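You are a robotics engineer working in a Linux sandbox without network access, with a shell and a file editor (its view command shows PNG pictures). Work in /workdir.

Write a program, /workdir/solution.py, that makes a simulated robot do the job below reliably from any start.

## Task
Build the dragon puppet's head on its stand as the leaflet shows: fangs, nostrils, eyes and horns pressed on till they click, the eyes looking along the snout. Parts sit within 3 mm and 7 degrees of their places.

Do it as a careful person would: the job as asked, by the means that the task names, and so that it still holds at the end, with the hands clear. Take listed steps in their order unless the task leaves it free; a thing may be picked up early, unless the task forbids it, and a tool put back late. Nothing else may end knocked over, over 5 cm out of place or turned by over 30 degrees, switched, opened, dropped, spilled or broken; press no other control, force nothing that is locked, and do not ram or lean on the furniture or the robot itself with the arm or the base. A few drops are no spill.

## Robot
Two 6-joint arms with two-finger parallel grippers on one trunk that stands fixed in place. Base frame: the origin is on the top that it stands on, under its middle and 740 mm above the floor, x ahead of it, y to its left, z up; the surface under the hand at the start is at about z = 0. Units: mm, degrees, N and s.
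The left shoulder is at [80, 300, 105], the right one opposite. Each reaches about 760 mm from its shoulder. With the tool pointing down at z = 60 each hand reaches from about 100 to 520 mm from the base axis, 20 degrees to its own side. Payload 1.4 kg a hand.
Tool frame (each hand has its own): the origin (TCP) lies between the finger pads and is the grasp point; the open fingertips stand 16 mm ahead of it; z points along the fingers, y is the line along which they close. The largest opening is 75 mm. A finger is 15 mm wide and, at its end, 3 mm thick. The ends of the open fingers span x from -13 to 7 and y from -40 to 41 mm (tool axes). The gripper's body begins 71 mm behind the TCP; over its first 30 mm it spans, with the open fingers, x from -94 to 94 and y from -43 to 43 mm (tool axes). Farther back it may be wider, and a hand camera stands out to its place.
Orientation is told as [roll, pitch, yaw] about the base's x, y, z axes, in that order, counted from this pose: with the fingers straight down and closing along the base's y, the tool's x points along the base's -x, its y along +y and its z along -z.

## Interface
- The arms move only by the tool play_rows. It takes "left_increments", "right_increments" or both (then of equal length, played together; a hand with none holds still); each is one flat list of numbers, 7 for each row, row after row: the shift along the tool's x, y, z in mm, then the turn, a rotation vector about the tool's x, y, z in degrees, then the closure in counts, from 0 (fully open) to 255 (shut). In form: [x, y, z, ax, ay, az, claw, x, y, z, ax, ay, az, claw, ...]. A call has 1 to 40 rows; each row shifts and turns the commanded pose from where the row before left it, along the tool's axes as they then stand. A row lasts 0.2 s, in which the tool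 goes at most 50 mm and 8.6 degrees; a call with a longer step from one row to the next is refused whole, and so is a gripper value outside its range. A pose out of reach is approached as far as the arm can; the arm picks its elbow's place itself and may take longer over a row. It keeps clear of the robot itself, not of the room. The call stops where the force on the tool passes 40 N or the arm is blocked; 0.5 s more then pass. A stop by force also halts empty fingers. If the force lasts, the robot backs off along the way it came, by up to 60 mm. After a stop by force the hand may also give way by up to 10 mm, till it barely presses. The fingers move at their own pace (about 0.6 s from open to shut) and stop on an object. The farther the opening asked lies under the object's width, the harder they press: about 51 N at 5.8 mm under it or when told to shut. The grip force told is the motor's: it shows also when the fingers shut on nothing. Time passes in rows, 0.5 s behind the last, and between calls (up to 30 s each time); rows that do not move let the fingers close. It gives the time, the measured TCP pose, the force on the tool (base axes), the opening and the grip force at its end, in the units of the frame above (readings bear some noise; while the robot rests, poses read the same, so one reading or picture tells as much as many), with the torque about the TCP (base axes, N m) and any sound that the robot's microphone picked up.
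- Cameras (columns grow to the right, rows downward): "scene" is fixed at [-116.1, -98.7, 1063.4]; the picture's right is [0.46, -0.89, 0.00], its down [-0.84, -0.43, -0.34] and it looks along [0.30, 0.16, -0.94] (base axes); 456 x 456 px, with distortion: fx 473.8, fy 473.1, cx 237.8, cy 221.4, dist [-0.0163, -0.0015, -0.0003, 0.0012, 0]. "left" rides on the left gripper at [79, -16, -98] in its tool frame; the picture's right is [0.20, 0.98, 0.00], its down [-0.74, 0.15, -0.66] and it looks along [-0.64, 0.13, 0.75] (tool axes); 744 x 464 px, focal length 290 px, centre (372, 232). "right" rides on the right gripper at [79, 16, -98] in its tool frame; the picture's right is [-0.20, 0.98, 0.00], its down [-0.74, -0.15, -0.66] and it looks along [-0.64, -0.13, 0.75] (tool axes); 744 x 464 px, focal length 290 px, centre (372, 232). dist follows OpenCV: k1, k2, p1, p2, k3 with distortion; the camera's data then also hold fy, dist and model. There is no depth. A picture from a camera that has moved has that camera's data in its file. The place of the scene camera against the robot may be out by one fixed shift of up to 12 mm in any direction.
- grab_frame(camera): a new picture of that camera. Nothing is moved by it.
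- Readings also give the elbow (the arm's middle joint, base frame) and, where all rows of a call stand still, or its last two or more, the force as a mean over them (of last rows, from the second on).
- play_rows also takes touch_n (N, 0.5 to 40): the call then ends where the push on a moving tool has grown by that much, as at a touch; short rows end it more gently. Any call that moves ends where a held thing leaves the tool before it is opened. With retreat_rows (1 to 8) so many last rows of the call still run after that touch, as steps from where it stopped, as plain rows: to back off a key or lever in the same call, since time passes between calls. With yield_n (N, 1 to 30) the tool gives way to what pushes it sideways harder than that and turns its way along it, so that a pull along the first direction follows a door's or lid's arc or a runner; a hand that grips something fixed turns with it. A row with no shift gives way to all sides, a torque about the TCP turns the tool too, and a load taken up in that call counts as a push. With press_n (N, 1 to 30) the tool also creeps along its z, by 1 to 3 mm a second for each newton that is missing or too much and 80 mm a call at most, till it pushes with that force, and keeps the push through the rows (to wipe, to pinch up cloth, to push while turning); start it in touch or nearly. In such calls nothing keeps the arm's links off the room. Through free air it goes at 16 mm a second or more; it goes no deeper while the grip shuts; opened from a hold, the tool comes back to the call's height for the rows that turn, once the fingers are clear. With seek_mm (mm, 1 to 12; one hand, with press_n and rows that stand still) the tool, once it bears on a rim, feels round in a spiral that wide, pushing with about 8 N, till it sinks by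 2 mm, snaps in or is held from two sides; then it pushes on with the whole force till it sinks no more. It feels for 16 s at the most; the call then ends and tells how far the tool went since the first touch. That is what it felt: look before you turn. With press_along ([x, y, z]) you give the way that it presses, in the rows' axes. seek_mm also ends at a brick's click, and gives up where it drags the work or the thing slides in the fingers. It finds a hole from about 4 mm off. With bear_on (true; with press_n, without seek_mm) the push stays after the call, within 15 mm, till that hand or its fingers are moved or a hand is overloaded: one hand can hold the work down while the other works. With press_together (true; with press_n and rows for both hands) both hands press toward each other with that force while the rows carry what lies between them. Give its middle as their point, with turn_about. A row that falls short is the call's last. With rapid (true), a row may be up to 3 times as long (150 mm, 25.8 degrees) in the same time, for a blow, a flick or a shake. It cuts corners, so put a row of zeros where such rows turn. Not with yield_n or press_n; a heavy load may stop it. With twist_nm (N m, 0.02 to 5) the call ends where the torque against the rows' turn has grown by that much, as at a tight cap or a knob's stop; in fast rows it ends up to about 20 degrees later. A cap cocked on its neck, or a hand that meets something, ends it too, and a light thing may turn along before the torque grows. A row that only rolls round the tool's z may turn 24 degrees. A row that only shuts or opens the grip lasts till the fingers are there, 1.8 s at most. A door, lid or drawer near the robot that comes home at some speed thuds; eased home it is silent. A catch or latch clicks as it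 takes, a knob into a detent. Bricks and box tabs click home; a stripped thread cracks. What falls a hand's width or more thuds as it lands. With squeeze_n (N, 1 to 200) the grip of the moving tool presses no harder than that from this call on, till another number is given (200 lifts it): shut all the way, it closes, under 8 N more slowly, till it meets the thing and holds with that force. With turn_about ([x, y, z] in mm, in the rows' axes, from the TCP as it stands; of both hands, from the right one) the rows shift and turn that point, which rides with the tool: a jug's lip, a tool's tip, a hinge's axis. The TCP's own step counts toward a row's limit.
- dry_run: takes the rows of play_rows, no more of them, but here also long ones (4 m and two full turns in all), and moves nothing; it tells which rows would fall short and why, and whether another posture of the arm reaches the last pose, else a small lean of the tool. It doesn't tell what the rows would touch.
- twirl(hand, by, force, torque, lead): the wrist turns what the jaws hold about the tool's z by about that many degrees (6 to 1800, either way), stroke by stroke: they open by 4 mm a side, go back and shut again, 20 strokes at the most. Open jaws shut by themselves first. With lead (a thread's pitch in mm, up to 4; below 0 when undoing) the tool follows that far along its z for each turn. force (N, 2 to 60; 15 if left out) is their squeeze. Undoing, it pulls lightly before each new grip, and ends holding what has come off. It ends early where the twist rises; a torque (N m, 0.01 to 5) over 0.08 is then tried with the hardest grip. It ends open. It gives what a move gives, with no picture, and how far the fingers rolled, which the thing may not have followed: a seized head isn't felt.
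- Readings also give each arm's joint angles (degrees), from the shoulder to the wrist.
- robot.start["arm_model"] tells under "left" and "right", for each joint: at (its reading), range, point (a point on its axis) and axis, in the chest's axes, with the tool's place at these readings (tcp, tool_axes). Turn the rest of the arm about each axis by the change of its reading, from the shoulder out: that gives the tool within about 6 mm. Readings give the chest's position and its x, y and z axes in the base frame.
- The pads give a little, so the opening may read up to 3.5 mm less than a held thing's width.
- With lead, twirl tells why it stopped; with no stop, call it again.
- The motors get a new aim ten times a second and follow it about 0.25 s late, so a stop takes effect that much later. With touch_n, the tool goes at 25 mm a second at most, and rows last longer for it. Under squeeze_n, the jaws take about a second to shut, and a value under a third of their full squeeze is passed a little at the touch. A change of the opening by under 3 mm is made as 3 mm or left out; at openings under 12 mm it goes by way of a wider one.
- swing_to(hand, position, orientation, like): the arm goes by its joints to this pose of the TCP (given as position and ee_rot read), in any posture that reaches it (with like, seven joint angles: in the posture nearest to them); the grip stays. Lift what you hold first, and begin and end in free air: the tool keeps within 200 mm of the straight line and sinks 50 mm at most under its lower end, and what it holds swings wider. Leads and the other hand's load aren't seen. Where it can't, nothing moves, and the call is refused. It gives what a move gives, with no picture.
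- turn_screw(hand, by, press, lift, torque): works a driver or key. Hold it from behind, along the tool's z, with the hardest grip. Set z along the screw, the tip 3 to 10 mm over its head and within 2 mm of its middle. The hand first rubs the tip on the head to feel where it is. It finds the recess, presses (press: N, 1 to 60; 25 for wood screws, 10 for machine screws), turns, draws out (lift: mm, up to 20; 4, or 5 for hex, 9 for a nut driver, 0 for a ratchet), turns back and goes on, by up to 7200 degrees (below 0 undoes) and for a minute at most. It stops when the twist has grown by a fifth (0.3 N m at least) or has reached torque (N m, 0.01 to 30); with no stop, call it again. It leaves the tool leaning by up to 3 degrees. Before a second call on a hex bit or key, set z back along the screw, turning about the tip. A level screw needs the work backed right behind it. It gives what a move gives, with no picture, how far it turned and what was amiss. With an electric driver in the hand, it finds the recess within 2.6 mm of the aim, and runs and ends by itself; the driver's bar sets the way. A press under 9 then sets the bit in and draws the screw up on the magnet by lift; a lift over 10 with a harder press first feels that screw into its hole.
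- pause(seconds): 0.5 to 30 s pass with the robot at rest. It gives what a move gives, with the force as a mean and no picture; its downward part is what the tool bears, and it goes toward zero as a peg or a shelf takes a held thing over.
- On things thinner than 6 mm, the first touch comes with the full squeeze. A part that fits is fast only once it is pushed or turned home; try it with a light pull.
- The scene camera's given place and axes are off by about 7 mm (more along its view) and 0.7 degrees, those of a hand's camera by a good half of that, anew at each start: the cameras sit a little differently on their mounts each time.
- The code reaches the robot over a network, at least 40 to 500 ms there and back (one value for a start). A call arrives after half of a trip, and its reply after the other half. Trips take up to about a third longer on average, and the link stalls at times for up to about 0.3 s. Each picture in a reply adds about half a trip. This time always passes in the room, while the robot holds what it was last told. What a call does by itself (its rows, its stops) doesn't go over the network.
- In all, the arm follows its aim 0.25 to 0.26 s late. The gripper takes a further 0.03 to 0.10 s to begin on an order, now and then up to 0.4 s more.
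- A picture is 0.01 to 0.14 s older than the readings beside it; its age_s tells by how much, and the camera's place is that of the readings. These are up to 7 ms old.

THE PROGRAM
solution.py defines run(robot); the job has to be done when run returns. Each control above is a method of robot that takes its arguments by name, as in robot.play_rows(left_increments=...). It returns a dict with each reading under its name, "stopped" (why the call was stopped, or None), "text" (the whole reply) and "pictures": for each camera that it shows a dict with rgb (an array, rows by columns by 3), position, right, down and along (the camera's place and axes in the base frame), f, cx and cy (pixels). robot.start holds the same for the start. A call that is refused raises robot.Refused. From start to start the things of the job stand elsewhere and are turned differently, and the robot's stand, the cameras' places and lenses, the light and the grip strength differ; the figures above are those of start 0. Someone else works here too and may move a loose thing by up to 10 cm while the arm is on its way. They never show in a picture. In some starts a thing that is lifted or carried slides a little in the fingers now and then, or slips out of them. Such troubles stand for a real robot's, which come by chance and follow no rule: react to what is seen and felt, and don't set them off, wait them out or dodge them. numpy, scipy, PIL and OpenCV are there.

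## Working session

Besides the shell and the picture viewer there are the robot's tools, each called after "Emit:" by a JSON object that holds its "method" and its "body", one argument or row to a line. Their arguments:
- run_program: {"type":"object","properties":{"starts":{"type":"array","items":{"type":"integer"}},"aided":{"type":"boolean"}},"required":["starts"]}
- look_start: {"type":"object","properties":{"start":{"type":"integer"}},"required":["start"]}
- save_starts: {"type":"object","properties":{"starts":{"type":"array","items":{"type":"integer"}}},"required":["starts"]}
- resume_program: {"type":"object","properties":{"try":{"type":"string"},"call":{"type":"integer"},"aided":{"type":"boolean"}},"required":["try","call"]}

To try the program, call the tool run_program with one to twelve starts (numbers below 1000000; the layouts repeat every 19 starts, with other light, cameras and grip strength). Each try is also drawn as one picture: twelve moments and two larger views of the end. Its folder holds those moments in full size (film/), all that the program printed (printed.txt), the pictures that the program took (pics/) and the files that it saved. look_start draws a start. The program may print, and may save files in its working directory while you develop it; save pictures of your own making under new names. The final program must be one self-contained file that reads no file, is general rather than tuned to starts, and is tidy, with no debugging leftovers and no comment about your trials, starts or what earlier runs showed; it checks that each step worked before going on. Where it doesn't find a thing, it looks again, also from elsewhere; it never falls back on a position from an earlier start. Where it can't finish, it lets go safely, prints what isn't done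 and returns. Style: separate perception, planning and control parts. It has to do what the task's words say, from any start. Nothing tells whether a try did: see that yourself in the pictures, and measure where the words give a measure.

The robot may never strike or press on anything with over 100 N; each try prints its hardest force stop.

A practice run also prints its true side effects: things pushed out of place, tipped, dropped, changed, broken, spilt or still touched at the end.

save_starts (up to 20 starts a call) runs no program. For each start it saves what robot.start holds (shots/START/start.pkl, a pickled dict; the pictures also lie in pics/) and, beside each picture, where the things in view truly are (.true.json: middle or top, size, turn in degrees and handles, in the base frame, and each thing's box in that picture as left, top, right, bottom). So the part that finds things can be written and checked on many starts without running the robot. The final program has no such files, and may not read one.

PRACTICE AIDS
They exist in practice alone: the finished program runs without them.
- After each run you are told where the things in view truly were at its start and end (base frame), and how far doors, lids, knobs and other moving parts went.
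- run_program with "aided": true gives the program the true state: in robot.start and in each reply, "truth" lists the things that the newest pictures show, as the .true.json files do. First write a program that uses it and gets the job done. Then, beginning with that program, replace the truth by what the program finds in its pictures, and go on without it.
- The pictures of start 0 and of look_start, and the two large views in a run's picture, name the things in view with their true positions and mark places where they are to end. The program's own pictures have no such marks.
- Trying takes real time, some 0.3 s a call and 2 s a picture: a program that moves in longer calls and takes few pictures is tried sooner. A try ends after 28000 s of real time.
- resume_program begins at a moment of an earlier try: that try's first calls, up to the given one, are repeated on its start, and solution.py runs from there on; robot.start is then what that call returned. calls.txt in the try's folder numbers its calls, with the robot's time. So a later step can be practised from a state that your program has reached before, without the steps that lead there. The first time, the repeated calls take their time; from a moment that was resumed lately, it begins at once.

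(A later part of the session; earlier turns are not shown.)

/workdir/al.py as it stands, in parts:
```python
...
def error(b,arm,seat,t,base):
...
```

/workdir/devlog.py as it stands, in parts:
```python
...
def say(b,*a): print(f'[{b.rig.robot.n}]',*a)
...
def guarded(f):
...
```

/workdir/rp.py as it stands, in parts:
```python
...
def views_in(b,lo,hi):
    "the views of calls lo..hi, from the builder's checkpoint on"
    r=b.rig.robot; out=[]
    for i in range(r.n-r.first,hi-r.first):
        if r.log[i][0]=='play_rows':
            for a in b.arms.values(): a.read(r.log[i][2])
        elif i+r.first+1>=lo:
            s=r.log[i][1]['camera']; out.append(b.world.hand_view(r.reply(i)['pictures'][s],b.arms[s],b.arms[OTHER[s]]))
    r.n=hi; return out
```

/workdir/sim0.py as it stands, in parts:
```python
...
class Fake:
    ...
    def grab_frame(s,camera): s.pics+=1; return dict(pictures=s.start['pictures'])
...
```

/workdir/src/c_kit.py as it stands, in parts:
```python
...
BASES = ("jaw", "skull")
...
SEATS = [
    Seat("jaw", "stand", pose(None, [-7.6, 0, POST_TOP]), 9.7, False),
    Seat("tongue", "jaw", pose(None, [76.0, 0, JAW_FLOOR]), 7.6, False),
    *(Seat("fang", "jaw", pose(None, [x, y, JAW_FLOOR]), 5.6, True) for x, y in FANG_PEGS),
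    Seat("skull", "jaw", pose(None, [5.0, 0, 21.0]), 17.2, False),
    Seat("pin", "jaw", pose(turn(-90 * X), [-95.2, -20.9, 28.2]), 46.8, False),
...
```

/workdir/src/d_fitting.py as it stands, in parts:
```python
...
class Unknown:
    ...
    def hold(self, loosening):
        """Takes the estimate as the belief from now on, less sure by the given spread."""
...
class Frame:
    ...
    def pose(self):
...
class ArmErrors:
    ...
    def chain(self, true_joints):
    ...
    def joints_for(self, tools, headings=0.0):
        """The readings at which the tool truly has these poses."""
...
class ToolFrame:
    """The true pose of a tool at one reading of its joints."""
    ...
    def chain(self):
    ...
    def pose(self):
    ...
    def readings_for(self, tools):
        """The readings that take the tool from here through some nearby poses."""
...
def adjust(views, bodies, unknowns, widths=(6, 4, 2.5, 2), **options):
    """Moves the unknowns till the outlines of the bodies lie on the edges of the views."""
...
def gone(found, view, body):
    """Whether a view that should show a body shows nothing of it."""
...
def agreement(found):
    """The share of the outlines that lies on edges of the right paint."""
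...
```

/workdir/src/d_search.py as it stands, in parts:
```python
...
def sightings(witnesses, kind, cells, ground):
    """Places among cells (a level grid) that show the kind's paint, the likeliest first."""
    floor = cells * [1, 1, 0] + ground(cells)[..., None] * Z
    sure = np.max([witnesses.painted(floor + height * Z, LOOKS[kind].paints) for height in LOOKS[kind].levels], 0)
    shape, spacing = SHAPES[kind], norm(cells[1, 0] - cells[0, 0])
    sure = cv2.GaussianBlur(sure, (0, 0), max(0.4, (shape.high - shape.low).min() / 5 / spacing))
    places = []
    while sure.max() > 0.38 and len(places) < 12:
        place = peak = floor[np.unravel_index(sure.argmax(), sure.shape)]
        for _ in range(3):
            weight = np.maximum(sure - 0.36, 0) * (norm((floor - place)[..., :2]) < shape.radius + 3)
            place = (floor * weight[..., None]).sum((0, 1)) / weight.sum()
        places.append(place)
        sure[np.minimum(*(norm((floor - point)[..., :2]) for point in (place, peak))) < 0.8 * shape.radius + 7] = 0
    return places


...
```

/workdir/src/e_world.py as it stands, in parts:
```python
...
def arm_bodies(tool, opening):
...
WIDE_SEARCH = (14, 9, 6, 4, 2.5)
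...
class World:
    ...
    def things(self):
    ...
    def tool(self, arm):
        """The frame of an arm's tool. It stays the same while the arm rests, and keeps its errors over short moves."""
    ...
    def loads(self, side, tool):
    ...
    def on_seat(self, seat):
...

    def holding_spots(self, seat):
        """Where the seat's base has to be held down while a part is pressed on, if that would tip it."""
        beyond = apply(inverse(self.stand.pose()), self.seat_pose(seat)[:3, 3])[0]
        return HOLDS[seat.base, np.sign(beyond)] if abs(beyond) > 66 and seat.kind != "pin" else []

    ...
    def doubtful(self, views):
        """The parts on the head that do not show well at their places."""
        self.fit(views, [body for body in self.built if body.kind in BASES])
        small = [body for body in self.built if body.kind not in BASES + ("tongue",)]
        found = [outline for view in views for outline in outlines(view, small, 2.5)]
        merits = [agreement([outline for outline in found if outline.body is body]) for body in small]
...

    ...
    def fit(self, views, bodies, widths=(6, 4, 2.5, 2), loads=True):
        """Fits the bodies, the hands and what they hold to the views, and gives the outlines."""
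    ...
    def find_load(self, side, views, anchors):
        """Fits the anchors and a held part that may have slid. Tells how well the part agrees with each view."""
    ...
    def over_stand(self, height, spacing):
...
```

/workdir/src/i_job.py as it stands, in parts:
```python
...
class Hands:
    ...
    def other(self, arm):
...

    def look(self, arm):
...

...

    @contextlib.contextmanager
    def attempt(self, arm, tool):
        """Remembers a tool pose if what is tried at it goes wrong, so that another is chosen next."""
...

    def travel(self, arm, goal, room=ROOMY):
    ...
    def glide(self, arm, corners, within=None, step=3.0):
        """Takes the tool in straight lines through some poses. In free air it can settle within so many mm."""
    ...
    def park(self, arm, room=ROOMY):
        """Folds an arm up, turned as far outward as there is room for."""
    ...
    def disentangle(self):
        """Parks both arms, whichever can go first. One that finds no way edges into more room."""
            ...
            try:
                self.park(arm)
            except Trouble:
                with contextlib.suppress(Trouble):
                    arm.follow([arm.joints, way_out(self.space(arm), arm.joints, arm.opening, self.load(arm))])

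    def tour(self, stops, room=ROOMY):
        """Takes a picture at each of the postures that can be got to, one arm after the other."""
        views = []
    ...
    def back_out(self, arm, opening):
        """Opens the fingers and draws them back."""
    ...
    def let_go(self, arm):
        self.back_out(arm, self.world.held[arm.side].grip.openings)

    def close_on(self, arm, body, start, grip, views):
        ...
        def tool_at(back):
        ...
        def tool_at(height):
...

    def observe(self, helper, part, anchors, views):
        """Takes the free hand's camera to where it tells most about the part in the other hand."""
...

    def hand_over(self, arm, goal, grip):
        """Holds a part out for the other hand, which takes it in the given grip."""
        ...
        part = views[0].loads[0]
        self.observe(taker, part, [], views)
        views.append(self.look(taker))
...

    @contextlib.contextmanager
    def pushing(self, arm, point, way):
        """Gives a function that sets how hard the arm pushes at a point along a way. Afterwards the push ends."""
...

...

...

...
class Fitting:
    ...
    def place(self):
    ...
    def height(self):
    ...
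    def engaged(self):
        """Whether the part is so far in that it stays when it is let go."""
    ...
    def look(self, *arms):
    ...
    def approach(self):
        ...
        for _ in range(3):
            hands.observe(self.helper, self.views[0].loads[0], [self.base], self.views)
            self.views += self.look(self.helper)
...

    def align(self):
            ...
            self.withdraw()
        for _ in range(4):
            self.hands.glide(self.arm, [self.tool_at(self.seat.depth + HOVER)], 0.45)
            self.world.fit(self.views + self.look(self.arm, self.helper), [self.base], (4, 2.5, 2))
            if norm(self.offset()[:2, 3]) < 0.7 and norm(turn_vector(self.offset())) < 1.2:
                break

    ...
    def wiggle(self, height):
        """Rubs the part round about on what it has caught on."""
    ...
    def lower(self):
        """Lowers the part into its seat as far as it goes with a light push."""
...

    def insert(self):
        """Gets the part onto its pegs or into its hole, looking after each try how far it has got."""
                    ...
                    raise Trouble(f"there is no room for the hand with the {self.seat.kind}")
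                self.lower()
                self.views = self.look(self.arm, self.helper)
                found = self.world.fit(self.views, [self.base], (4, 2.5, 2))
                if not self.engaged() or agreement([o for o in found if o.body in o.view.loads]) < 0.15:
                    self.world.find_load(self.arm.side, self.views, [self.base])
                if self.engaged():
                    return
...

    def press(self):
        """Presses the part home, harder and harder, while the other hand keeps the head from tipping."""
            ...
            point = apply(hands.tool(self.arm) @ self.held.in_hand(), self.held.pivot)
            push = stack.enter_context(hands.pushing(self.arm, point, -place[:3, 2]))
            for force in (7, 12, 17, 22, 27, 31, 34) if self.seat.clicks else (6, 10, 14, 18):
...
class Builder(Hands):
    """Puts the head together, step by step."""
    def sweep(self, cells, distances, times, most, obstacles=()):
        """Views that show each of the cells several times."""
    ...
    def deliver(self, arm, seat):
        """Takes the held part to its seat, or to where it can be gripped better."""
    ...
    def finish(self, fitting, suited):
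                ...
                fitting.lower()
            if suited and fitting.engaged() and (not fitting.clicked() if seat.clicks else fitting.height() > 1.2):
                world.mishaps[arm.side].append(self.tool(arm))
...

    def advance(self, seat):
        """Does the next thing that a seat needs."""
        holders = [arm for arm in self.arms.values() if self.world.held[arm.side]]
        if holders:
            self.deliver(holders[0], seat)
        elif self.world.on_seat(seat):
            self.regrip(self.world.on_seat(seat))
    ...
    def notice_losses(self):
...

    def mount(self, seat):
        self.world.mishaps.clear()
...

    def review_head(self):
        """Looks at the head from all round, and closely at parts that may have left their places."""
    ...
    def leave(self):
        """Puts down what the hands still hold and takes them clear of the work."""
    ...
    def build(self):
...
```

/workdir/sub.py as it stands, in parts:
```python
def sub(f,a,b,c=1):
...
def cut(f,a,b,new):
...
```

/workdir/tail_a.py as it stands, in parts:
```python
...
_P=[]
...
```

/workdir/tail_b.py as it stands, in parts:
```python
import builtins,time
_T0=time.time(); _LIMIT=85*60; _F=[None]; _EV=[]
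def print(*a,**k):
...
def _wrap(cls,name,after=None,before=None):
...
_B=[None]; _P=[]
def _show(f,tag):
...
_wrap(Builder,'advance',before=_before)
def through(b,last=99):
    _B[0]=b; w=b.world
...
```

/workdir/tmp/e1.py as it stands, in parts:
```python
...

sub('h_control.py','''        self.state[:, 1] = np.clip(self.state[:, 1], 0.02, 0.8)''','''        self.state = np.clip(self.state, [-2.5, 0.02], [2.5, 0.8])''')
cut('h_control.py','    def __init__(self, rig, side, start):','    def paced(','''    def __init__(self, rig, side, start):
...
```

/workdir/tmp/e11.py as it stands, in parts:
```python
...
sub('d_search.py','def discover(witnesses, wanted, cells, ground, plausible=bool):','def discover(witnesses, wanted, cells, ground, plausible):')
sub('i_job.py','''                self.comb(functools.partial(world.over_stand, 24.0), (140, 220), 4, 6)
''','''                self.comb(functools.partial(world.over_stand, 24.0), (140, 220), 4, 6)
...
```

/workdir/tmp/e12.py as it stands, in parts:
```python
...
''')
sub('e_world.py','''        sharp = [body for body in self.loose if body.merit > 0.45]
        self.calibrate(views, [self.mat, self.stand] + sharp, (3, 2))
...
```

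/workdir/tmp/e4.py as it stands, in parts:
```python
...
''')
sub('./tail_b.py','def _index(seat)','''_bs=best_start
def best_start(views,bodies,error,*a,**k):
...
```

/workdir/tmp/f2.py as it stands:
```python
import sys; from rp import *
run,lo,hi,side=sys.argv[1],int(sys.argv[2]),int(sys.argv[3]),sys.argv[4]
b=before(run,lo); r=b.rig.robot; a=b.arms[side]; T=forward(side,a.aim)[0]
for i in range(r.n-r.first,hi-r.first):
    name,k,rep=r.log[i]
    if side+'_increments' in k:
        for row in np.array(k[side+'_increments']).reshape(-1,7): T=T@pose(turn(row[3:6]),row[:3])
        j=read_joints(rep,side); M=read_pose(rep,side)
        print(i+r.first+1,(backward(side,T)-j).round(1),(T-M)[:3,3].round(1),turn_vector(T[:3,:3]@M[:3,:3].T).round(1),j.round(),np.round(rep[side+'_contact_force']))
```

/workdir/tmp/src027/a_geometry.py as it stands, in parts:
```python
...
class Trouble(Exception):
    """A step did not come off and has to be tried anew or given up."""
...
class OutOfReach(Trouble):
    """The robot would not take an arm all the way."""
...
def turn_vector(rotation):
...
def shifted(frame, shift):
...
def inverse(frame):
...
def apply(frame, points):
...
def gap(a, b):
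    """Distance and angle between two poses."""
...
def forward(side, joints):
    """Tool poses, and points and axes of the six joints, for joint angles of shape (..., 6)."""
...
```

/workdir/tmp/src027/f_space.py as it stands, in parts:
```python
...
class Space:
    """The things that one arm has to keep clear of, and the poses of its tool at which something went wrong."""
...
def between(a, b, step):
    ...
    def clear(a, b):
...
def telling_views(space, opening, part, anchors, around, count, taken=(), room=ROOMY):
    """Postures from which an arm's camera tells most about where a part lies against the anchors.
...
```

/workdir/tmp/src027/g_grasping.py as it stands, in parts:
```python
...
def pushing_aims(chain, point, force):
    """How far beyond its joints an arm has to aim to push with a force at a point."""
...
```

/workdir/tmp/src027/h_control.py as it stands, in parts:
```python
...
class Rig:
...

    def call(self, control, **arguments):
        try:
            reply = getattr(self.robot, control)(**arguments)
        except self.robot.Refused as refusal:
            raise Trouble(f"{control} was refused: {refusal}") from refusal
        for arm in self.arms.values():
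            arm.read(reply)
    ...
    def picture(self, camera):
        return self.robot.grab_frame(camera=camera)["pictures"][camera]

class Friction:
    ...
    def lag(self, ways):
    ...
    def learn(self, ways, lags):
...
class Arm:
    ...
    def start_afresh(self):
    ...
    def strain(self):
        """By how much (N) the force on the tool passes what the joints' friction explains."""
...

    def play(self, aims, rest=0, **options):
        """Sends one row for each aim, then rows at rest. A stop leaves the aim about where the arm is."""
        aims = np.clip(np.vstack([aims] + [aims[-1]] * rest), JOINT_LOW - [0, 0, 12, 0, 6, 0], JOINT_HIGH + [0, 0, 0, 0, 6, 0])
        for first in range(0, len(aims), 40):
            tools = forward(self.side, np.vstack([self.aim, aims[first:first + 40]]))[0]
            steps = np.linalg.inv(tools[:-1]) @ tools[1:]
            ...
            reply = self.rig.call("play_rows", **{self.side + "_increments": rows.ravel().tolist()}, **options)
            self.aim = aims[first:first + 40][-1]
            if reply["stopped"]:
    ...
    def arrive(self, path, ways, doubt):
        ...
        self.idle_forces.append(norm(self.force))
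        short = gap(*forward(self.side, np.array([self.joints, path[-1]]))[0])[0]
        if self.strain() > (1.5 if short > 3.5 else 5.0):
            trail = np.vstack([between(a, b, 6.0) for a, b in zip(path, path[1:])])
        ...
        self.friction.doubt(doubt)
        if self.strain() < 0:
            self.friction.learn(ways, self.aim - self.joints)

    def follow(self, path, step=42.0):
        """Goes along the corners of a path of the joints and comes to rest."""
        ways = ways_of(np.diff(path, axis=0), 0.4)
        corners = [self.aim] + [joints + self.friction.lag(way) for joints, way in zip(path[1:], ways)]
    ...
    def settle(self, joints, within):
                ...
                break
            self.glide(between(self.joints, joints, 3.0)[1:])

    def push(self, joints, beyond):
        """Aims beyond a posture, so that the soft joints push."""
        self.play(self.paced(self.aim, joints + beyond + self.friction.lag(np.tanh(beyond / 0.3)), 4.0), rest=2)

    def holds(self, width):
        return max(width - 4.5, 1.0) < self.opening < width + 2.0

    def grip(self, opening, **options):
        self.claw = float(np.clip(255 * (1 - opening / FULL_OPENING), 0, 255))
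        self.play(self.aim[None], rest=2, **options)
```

```bash
cd /workdir && cat > tmp/e13.py <<'E'
from sub import *
# --- control: drifting aim, dry run
sub('h_control.py','''    def play(self, aims, rest=0, **options):
        """Sends one row for each aim, then rows at rest. A stop leaves the aim about where the arm is."""
''','''    def increments(self, aims):
        """The argument with the rows that take the arm's aim through some more."""
        tools = forward(self.side, np.vstack([self.aim, aims]))[0]
        steps = np.linalg.inv(tools[:-1]) @ tools[1:]
        rows = np.c_[steps[:, :3, 3], turn_vector(steps), np.full(len(steps), self.claw)]
        return {self.side + "_increments": rows.ravel().tolist()}

    def may_go(self, joints):
        """Whether the robot would let the arm go straight to a posture."""
        return "fall short" not in self.rig.ask("dry_run", **self.increments(joints + self.friction.lag(0.0)))["text"]

    def play(self, aims, rest=0):
        """Sends one row for each aim, then rows at rest. A stop leaves the aim about where the arm is."""
''')
cut('h_control.py','''            tools = forward(self.side, np.vstack([self.aim, aims[first:first + 40]]))[0]''','''            self.aim = aims[first:first + 40][-1]''','''            reply = self.rig.call("play_rows", **self.increments(aims[first:first + 40]))
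''')
sub('h_control.py','''    def call(self, control, **arguments):
        try:
            reply = getattr(self.robot, control)(**arguments)
        except self.robot.Refused as refusal:
            raise Trouble(f"{control} was refused: {refusal}") from refusal
''','''    def ask(self, control, **arguments):
        try:
            return getattr(self.robot, control)(**arguments)
        except self.robot.Refused as refusal:
            raise Trouble(f"{control} was refused: {refusal}") from refusal

    def call(self, control, **arguments):
        reply = self.ask(control, **arguments)
''')
sub('h_control.py','''return self.robot.grab_frame(camera=camera)["pictures"][camera]''','''return self.ask("grab_frame", camera=camera)["pictures"][camera]''')
sub('h_control.py','''        short = gap(*forward(self.side, np.array([self.joints, path[-1]]))[0])[0]
        if self.strain() > (1.5 if short > 3.5 else 5.0):''','''        if self.strain() > (1.5 if self.short_of(path[-1])[0] > 3.5 else 5.0):''')
sub('h_control.py','''        if self.strain() < 0:
            self.friction.learn(ways, self.aim - self.joints)
''','''        if self.strain() < 0:
            self.friction.learn(ways, self.aim - self.joints)
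            # Short rows that the robot cuts to keep clear of itself go untold, and leave the true aim behind.
            if (self.short_of(self.aim) > [10.5, 1.6]).any():
                self.start_afresh()
''')
sub('h_control.py','''    def increments(self, aims):''','''    def short_of(self, joints):
        """How far (mm, degrees) the tool is from where other joint angles would put it."""
        return np.array(gap(*forward(self.side, np.array([self.joints, joints]))[0]))

    def increments(self, aims):''')
sub('h_control.py','''                break
            self.glide(between(self.joints, joints, 3.0)[1:])
''','''                return
            self.glide(between(self.joints, joints, 3.0)[1:])
        if self.strain() < 0 and (self.short_of(joints) > [4.5, 2.0]).any():
            self.start_afresh()
            raise OutOfReach(f"the {self.side} arm is held back")
''')
sub('h_control.py','''    def grip(self, opening, **options):''','''    def grip(self, opening):''')
sub('h_control.py','''self.play(self.aim[None], rest=2, **options)''','''self.play(self.aim[None], rest=2)''')
sub('h_control.py','''    def holds(self, width):''','''    def relax(self, joints):
        self.push(joints, np.zeros(6))

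    def holds(self, width):''')

# --- job
sub('i_job.py','''        self.back_out(arm, self.world.held[arm.side].grip.openings)
''','''        arm.relax(arm.joints)
        self.back_out(arm, self.world.held[arm.side].grip.openings)
''')
cut('i_job.py','''    def observe(self, helper, part, anchors, views):''','''    def hand_over(''','''    def observe(self, helper, part, anchors, views, onward):
        """Takes the free hand's camera to where it tells most about the part in the other hand.

        That hand has to stay free to go on to the tool pose onward.
        """
        world, arm, space = self.world, self.other(helper), self.space(helper)
        later = ToolFrame(world.errors[arm.side], world.errors[arm.side].joints_for(onward), 0.0)
        space = Space(space.errors, space.bodies + arm_bodies(later, arm.opening))
        around = world.things() + arm_bodies(world.tool(arm), arm.opening) + [part]
        for joints in telling_views(space, helper.opening, part, anchors, around, 4, views, 28):
            with contextlib.suppress(NoWay):
                self.travel(helper, joints)
                if arm.may_go(later.joints):
                    return
        if not arm.may_go(later.joints):
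            raise OutOfReach(f"the {arm.side} arm cannot go on")

''')
sub('i_job.py','''self.observe(taker, part, [], views)''','''self.observe(taker, part, [], views, self.tool(arm))''')
sub('i_job.py','''hands.observe(self.helper, self.views[0].loads[0], [self.base], self.views)''','''hands.observe(self.helper, self.views[0].loads[0], [self.base], self.views, self.tool_at(-5))''')
cut('i_job.py','''    def pushing(self, arm, point, way):''','''    @contextlib.contextmanager
    def bearing_on''','''    def pushing(self, arm, point, way, to_go=0.0):
        """Gives a function that sets how hard the arm pushes at a point along a way, and tells how far that has gone.

        Afterwards the arm is at ease, to_go farther along the way than it was.
        """
        start = self.tool(arm)
        on_tool, at_ease = apply(inverse(start), point), self.world.tool(arm).readings_for(shifted(start, to_go * way)[None])[0]

        def push(force):
            arm.push(arm.joints, pushing_aims(self.world.tool(arm).chain(), apply(self.tool(arm), on_tool), force * way))
            return (apply(self.tool(arm), on_tool) - point) @ way

        try:
            yield push
        finally:
            arm.relax(at_ease)

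''')
sub('i_job.py','''hands.pushing(self.arm, point, -place[:3, 2]))''','''hands.pushing(self.arm, point, -place[:3, 2], min(to_go, 4.0)))''')
sub('i_job.py','''                self.lower()
                self.views = self.look(self.arm, self.helper)
                found = self.world.fit(self.views, [self.base], (4, 2.5, 2))
                if not self.engaged() or agreement([o for o in found if o.body in o.view.loads]) < 0.15:
                    self.world.find_load(self.arm.side, self.views, [self.base])
                if self.engaged():''','''                self.lower()
                self.measure()
                if self.engaged():''')
sub('i_job.py','''    def insert(self):''','''    def measure(self):
        """Looks how far the part has got, and searches for it between the fingers if it does not show well."""
        self.views = self.look(self.arm, self.helper)
        found = self.world.fit(self.views, [self.base], (4, 2.5, 2))
        if not self.engaged() or agreement([o for o in found if o.body in o.view.loads]) < 0.15:
            self.world.find_load(self.arm.side, self.views, [self.base])

    def insert(self):''')
sub('i_job.py','''    def press(self):''','''    def work_in(self):
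        """Gets a pin's tip into the last of its holes. A hard push from the side would shift the stand."""
        for depth in (2.0, 3.5, 4.5):
            if self.height() > 1.2:
                self.wiggle(-depth)
                self.measure()

    def press(self):''')
sub('i_job.py','''            if suited and fitting.engaged() and''','''            if seat.kind == "pin":
                fitting.work_in()
            elif suited and fitting.engaged() and''')
cut('i_job.py','''    def advance(self, seat):''','''        if holders:''','''    def relocate(self):
        """Finds the stand anew if the head has shown off its place."""
        if self.world.head_astray():
            self.world.refit_stand(self.sweep(self.world.over_stand(60.0, 25), (190, 280), 3, 6))

    def advance(self, seat):
        """Does the next thing that a seat needs."""
        self.notice_losses()
        holders = [arm for arm in self.arms.values() if self.world.held[arm.side]]
''')
sub('i_job.py','''            self.deliver(holders[0], seat)
        elif self.world.on_seat(seat):''','''            return self.deliver(holders[0], seat)
        self.relocate()
        if self.world.on_seat(seat):''')
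cut('i_job.py','''    def mount(self, seat):''','''    def review_head(self):''','''    def comes_off(self, step, *arguments):
        """Runs a step and tells whether it came off. Arms that have jammed each other are sorted out."""
        try:
            step(*arguments)
        except NotFound:
            raise
        except Trouble as trouble:
            print(f"Trying anew: {trouble}.")
            if isinstance(trouble, (NoWay, OutOfReach)):
                self.disentangle()
            return False
        return True

    def mount(self, seat):
        self.world.mishaps.clear()
        for _ in range(24):
            self.comes_off(self.advance, seat)
            if seat not in self.undone():
                return
        raise Trouble(f"the {seat.kind} is not in place")

''')
sub('i_job.py','''            if seat not in self.undone():
''','''            if self.world.done(seat):
''')
sub('i_job.py','''                    self.park(arm)
                    break

    def undone(self):
        return [seat for seat in SEATS if not (self.world.on_seat(seat) and self.world.on_seat(seat).home)]
''','''                    self.park(arm)
                    break
        self.disentangle()

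    def undone(self):
        return [seat for seat in SEATS if not self.world.done(seat)]
''')
sub('i_job.py','''        for _ in range(3):
            for seat in self.undone():
                self.mount(seat)
            self.review_head()
            if not self.undone():
                return''','''        for _ in range(4):
            for seat in self.undone():
                self.mount(seat)
            if self.comes_off(self.review_head) and not self.undone():
                return''')
sub('e_world.py','''    def holding_spots(self, seat):''','''    def done(self, seat):
        return bool(self.on_seat(seat) and self.on_seat(seat).home)

    def bases(self):
        return [body for body in self.built if body.kind in BASES]

    def head_astray(self):
        return any(body.home and np.abs(body.frame.error.value).max() > 2.8 for body in self.bases())

    def refit_stand(self, views):
        """Finds anew where the stand is, with the head on it."""
        self.stand.frame.error.hold([0.01, 0.01, 5, 10, 10, 0.01])
        for body in self.bases():
            body.frame.error.value = body.frame.error.expected = np.zeros(6)
        adjust(views, [self.stand] + self.bases(), [self.stand.frame.error] + [view.tool.play for view in views], WIDE_SEARCH)

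    def holding_spots(self, seat):''')
sub('e_world.py','''self.fit(views, [body for body in self.built if body.kind in BASES])''','''self.fit(views, self.bases())''')
E
PYTHONPATH=.:$PYTHONPATH python3 tmp/e13.py; grep -n "def loose_body" -A12 src/d_search.py; cat sub.py; python3 lint.py
```

```text
137:def loose_body(kind, frame, turns=10.0, shift=8.0):
138-    return Body(kind, SHAPES[kind], Frame(frame, Unknown([turns] * 3 + [shift] * 3), SHAPES[kind].centre))
139-
140-
141-def try_fit(views, body, widths=(6, 4, 2.5)):
142-    """Fits a body that the views do not know yet, and gives its outlines. The views stay as they were."""
143-    plays = [view.tool.play for view in views]
144-    before = [play.value for play in plays]
145-    for view in views:
146-        view.bodies.append(body)
147-    found = adjust(views, [body], [body.frame.error] + plays, widths, most=120)
148-    for view, play, value in zip(views, plays, before):
149-        view.bodies.remove(body)
def sub(f,a,b,c=1):
    f='src/'+f if '/' not in f and f[1]=='_' else f
    s=open(f).read(); assert a in s,(f,a[:60]); open(f,'w').write(s.replace(a,b) if c==0 else s.replace(a,b,c))
def cut(f,a,b,new):
    "replace from start marker a up to (not including) marker b"
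    f='src/'+f if '/' not in f and f[1]=='_' else f
    s=open(f).read(); i=s.index(a); j=s.index(b,i+1) if b else len(s); open(f,'w').write(s[:i]+new+s[j:])
undefined set()
unused {'run', 'finger_shape'}
unused methods []
unused attrs set()
long lines 10
```

```bash
cd /workdir && cat > tmp/e14.py <<'E'
from sub import *
sub('i_job.py','''        for depth in (2.0, 3.5, 4.5):
            if self.height() > 1.2:
                self.wiggle(-depth)''','''        for _ in range(3):
            if self.height() > 1.2:
                self.wiggle(self.height() - 5)''')
sub('e_world.py','''        return any(body.home and np.abs(body.frame.error.value).max() > 2.8 for body in self.bases())''',
'''        errors = [body.frame.error for body in self.bases() if body.home]
        return any(np.abs(error.value - error.expected).max() > 2.8 for error in errors)''')
sub('e_world.py','''[view.tool.play for view in views], WIDE_SEARCH)
''','''[view.tool.play for view in views], WIDE_SEARCH)
        self.fit(views, self.bases())
        for body in self.bases():
            body.frame.error.expected = body.frame.error.value
''')
cut('./tail_b.py','def through(b,last=99):',None,'''_wrap(Fitting,'work_in',lambda f,r:_show(f,'worked'))
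_wrap(Fitting,'press',before=lambda f:_P.clear())
_wrap(World,'refit_stand',lambda w,r,v:say(_B[0],'STAND',w.stand.pose()[:3,3].round(1),turn_vector(w.stand.pose()).round(1)))
_wrap(Arm,'start_afresh',lambda a,r:_B[0] and say(_B[0],'AFRESH',a.side))
_wrap(Arm,'may_go',lambda a,r,j:r or say(_B[0],'MAYNOT',a.side))
_mount=Builder.mount
def mount(b,seat):
    n=b.rig.robot.n; _EV.append(seat.kind.upper()+'!')
    _mount(b,seat); _EV[-1]=f'{seat.kind[:2]}{b.rig.robot.n-n}'
Builder.mount=mount
_survey=Builder.survey
Builder.survey=lambda b:b.world.stand is None and _survey(b)
def through(b):
    _B[0]=b
    try:
        try: b.build()
        except Trouble as t: _EV.append(f'GAVE UP {t}')
        b.leave(); _EV.append('undone:'+','.join(s.kind for s in b.undone()))
    except Exception as e:
        _EV.append(repr(e)[:80]); raise
    finally: builtins.print(*_EV,f'{(time.time()-_T0)/60:.0f}min')
run=guarded(lambda b,extra:through(b))
''')
sub('./tail_b.py','_LIMIT=85*60','_LIMIT=115*60')
sub('./lg.py','''        else:
            key=''','''        elif name=='dry_run': print(i,'dry',r['text'][:110])
        else:
            key=''')
E
PYTHONPATH=.:$PYTHONPATH python3 tmp/e14.py; sed -i "s/if side+'_increments' in k:/if name=='play_rows' and side+'_increments' in k:/" tmp/f2.py; sed -i "s/        elif i+r.first+1>=lo:/        elif i+r.first+1>=lo and r.log[i][0]=='grab_frame':/" rp.py; ./build.sh tail_b.py; cat src/d_search.py
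```

```text
# ======================================================================
# Perception: finding things by their paint
# ======================================================================

def grid(*ranges):
    return np.stack(np.meshgrid(*ranges, indexing="ij"), -1)


def covered(view, bodies, margin=2):
    """The pixels that the bodies cover."""
    mask, back = np.zeros(view.image.shape[:2], np.uint8), inverse(view.frame.pose())
    for body in bodies:
        local = back @ body.pose()
        for hull in body.shape.hulls:
            start, end = (apply(local, points) for points in hull.ends)
            cut = (start[:, 2] > 12) != (end[:, 2] > 12)
            share = (12 - start[cut, 2:]) / (end[cut, 2:] - start[cut, 2:])
            points = np.vstack([start[start[:, 2] > 12], end[end[:, 2] > 12], start[cut] + share * (end - start)[cut]])
            if len(points) > 2:
                pixels = np.clip(view.focal * points[:, :2] / points[:, 2:] + view.middle, -3e4, 3e4)
                cv2.fillConvexPoly(mask, cv2.convexHull(pixels.round().astype(np.int32)), 1)
    return cv2.dilate(mask, np.ones((2 * margin + 1,) * 2, np.uint8)) > 0


class Witnesses:
    """Views that are asked which paint lies at a point. They say nothing where a known body is in the way."""

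    def __init__(self, views, ground=()):
        self.views = views
        self.masks = [covered(view, [body for body in view.bodies if body not in ground]) for view in views]

    def add(self, body):
        for view, mask in zip(self.views, self.masks):
            view.bodies.append(body)
            mask |= covered(view, [body])

    def tints(self, points):
        """For each view: which of the points it shows, their tints and the weight of its word."""
        for view, mask in zip(self.views, self.masks):
            pixels, depth = view.project(points)
            shown = np.nonzero(view.frames(pixels, depth, 1) & (depth < 650))[0]
            columns, rows = pixels[shown].round().astype(int).T
            free = ~mask[rows, columns]
            yield shown[free], tint(view.image[rows[free], columns[free]]), np.minimum(300 / depth[shown[free]], 1.5)

    def painted(self, points, paints):
        """How sure it is (0 to 1) that each point lies in something of these paints."""
        flat = points.reshape(-1, 3)
        total, count = np.full(len(flat), 0.7 * math.log(0.3)), np.full(len(flat), 0.7)
        for shown, tints, weight in self.tints(flat):
            like = np.max([likeness(tints, paint) for paint in paints], 0)
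            total[shown] += weight * np.log(0.15 + 0.85 * like)
            count[shown] += weight
        return np.exp(total / count).reshape(points.shape[:-1])


@functools.cache
def probes(kind):
    """The size of the cells in which a kind is looked for, points in its bulk, and points just beside it."""
    shape, paints = SHAPES[kind], LOOKS[kind].paints
    cell = float(np.clip(shape.radius / 20, 1.5, 5.0))
    hulls = [hull for hull in shape.hulls if hull.paint in paints] or shape.hulls
    skin = np.vstack([hull.skin(1.2 * cell) for hull in hulls])
    inside = np.vstack([hull.inside + (hull.skin(2 * cell) - hull.inside) * np.maximum(0, 1 - 0.8 * cell / hull.half)
                        for hull in hulls])
    around = np.vstack([skin + 1.7 * cell * unit(RANDOM.normal(size=skin.shape)) for _ in range(8)])
    around = RANDOM.permutation(around[shape.outside(around) > 1.1 * cell])[:500]
    beside = [around[(around @ up > (shape.points @ up).min()) & (shape.outside(around - 2.2 * cell * up) > 0.3 * cell)][:80]
              for up in LOOKS[kind].ups]
    return cell, RANDOM.permutation(inside)[:110], beside


def sightings(witnesses, kind, cells, ground):
    """Places among cells (a level grid) that show the kind's paint, the likeliest first."""
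    floor = cells * [1, 1, 0] + ground(cells)[..., None] * Z
    sure = np.max([witnesses.painted(floor + height * Z, LOOKS[kind].paints) for height in LOOKS[kind].levels], 0)
    shape, spacing = SHAPES[kind], norm(cells[1, 0] - cells[0, 0])
    sure = cv2.GaussianBlur(sure, (0, 0), max(0.4, (shape.high - shape.low).min() / 5 / spacing))
    places = []
    while sure.max() > 0.38 and len(places) < 12:
        place = peak = floor[np.unravel_index(sure.argmax(), sure.shape)]
        for _ in range(3):
            weight = np.maximum(sure - 0.36, 0) * (norm((floor - place)[..., :2]) < shape.radius + 3)
            place = (floor * weight[..., None]).sum((0, 1)) / weight.sum()
        places.append(place)
        sure[np.minimum(*(norm((floor - point)[..., :2]) for point in (place, peak))) < 0.8 * shape.radius + 7] = 0
    return places


def guesses(witnesses, kind, place, ground, reach):
    """The poses within reach of a place at which the kind fills its paint best."""
    shape, (paints, ups, lifts, _) = SHAPES[kind], LOOKS[kind]
    cell, inside, beside = probes(kind)
    half = shape.radius + reach + 3 * cell
    across = np.arange(-half, half + cell, cell)
    origin = np.array([place[0] - half, place[1] - half, max(place[2] - 24, 0) - 2 * cell])
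    tall = max(np.ptp(shape.points @ up) for up in ups) + max(lifts) + min(place[2], 24) + 20 + 5 * cell
    sure = witnesses.painted(grid(across + place[0], across + place[1], np.arange(0, tall, cell) + origin[2]), paints)
    count = 15 if kind in PLATES else 7
    steps = np.arange(-count, count + 1) * math.ceil(reach / cell / count)
    steps = grid(steps, steps, [0]).reshape(-1, 3)
    centres = place + steps[norm(steps) * cell <= reach] * cell
    yaws = turns_about(Z, np.arange(0, 360, float(np.clip(100 * cell / shape.radius, 5, 15))))
    strides = np.array(sure.strides) // sure.itemsize
    options = []
    for (number, up), lift in itertools.product(enumerate(ups), lifts):
        rotations = yaws @ turn_onto(up, Z)
        middles = level(centres[:, :2], ground(centres) + lift + shape.centre @ up - (shape.points @ up).min())
        base = ((middles - origin) / cell).round().astype(int) @ strides
        offsets = [((points - shape.centre) @ rotations.transpose(0, 2, 1) / cell).round().astype(int) @ strides
                   for points in (inside, beside[number])]
        filled, spilt = (sure.take(offset[:, None] + base[:, None], mode="clip").mean(-1) for offset in offsets)
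        score = np.where(filled > 0.4, filled - 0.7 * spilt, 0)
        for index in np.nonzero(score.max(1) > 0)[0]:
            middle = middles[score[index].argmax()]
            options.append((score[index].max(), number, pose(rotations[index], middle - rotations[index] @ shape.centre)))
    options.sort(key=lambda option: -option[0])
    chosen = []
    for score, number, frame in options:
        alike = [other for same, other in chosen if same == number]
        rivals = alike if len(ups) <= 5 else [other for _, other in chosen]
        if not rivals or (score > 0.55 * options[0][0] and len(chosen) < 7 and len(alike) < 2
                          and all(unlikeness(kind, frame, other) > 0.25 for other in rivals)):
            chosen.append((number, frame))
    return [frame for _, frame in chosen]


def unlikeness(kind, a, b):
    """How far apart two poses of a kind are, in its own radii, leaving out turns that change nothing."""
    shape = SHAPES[kind]
    ends = shape.centre + shape.radius * (np.array([Z, -Z]) if kind in TURNED else np.eye(3))
    return min(norm(apply(a, ends) - apply(b @ same, ends)).max() for same in sameness(kind)) / shape.radius


def loose_body(kind, frame, turns=10.0, shift=8.0):
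    return Body(kind, SHAPES[kind], Frame(frame, Unknown([turns] * 3 + [shift] * 3), SHAPES[kind].centre))


def try_fit(views, body, widths=(6, 4, 2.5)):
    """Fits a body that the views do not know yet, and gives its outlines. The views stay as they were."""
    plays = [view.tool.play for view in views]
    before = [play.value for play in plays]
    for view in views:
        view.bodies.append(body)
    found = adjust(views, [body], [body.frame.error] + plays, widths, most=120)
    for view, play, value in zip(views, plays, before):
        view.bodies.remove(body)
        play.value = value
    return found


def afloat(body, ground):
    """How far a body's lowest point is over the ground."""
    points = apply(body.pose(), body.shape.points)
    return (points[:, 2] - ground(points)).min()


def rate(views, body, ground, widths):
    """Fits a body and sets its merit: how well it agrees with the views and lies as such a thing does."""
    found = try_fit(views, body, widths)
    astray = min(abs(afloat(body, ground) - lift) for lift in LOOKS[body.kind].lifts)
    body.merit = agreement(found) + 0.03 * (body.pose()[2, 2] > 0.9) - 0.03 * np.clip(astray - 2.5, 0, 5)
    body.sure = body.kind != "eye" or sum((o.agreeing() & (o.paints == "iris")).sum() for o in found) > 14
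    return body


def nearest_views(witnesses, point, count):
    """The views that show a point best."""
    shown = [(-weight[0], index) for index, (seen, _, weight) in enumerate(witnesses.tints(point[None])) if len(seen)]
    return [witnesses.views[index] for _, index in sorted(shown)[:count]]


def turn_gaze(views, body):
    """Spins an eye about its neck till its iris lies where the views show one."""
    ring = apply(pose(turn_onto(Z, GAZE), EYE_MIDDLE), level(circle(5.5, count=12), 10.5))
    spun = body.pose() @ poses(turns_about(Z, np.arange(0, 360, 8.0)), np.zeros(3))
    points = ring @ spun[:, :3, :3].transpose(0, 2, 1) + spun[:, None, :3, 3]
    score = np.zeros(len(spun))
    for view in views:
        pixels, depth = view.project(points)
        facing = (unit(points - apply(body.pose(), EYE_MIDDLE)) * unit(view.eye() - points)).sum(-1) > 0.25
        tints = tint(view.colours(pixels))
        score += ((likeness(tints, "iris") - 0.5 * likeness(tints, "white")) * facing * view.frames(pixels, depth)).sum(1)
    return loose_body("eye", spun[score.argmax()])


def recognise(witnesses, kind, place, ground, reach):
    """The body of this kind that suits the pictures best near a place, or None. Its merit is 0 to 1."""
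    first = max(6.0, 2.4 * probes(kind)[0])
    options = []
    for frame in guesses(witnesses, kind, place, ground, reach):
        body = loose_body(kind, frame)
        views = nearest_views(witnesses, body.centre(), 7)
        if kind == "eye":
            body = turn_gaze(views, body)
        options.append(rate(views, body, ground, np.geomspace(first, 2.5, 3 + (first > 8))))
    return max(options, key=lambda body: body.merit, default=None)


def discover(witnesses, wanted, cells, ground, plausible):
    """Bodies among the cells, up to the wanted number of each of some look-alike kinds. The witnesses learn them."""
    options = [recognise(witnesses, kind, place, ground, 6 + 0.5 * SHAPES[kind].radius)
               for kind in wanted if wanted[kind]
               for place in sightings(witnesses, kind, cells, ground)[:sum(wanted.values()) + 3]]
    bodies = []
    for body in sorted(filter(plausible, filter(None, options)), key=lambda body: -body.merit):
        apart = all(other.shape.outside(apply(inverse(other.pose()) @ body.pose(), probes(body.kind)[1])).min() > -0.5
                    for other in bodies)
        if body.merit > 0.28 and apart and sum(other.kind == body.kind for other in bodies) < wanted[body.kind]:
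            bodies.append(body)
            witnesses.add(body)
    return bodies


def find_leaflet(views, mat):
    """The leaflet, which leans somewhere behind the mat, or None."""
    options = []
    for x, y in itertools.product((35, 90), (0, -70, 70, -140, 140)):
        body = loose_body("leaflet", mat @ pose(turn(30 * Y), [MAT_HALF[0] + x, y, -MAT_TOP]))
        body.frame.error = Unknown([0.01, 2, 6, 40, 60, 1])
        body.merit = agreement(try_fit(views, body, (30, 18, 10, 5, 3)))
        options.append(body)
        if body.merit > 0.4:
            break
    return max((body for body in options if body.merit > 0.25), key=lambda body: body.merit, default=None)


def wooden_blocks(witnesses, cells):
    """Boxes round whatever wood stands on the cells (a level grid) and is not a known body."""
    heights = np.arange(3.0, 46.0, 3.0)
    wood = witnesses.painted(cells[:, :, None] + heights[:, None] * Z, ("wood",)) > 0.55
    tops = np.where(wood[..., :2].any(-1), 3.0 + 3.0 * wood.sum(-1), 0)
    count, labels = cv2.connectedComponents(cv2.dilate((tops > 0).astype(np.uint8), np.ones((3, 3), np.uint8)))
    boxes = []
    for label in range(1, count):
        inside = (labels == label) & (tops > 0)
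        if inside.sum() > 3 and np.percentile(tops[inside], 75) > 7:
            centre, size, yaw = cv2.minAreaRect(cells[inside][:, :2].astype(np.float32))
            x, y = np.array(size) / 2 + 2.5
            shape = Shape([Hull(block(-x, x, -y, y, 0, np.percentile(tops[inside], 75) + 2))])
            boxes.append(Body("block", shape, Frame(pose(turn(yaw * Z), [*centre, cells[0, 0, 2]]))))
    return boxes
```

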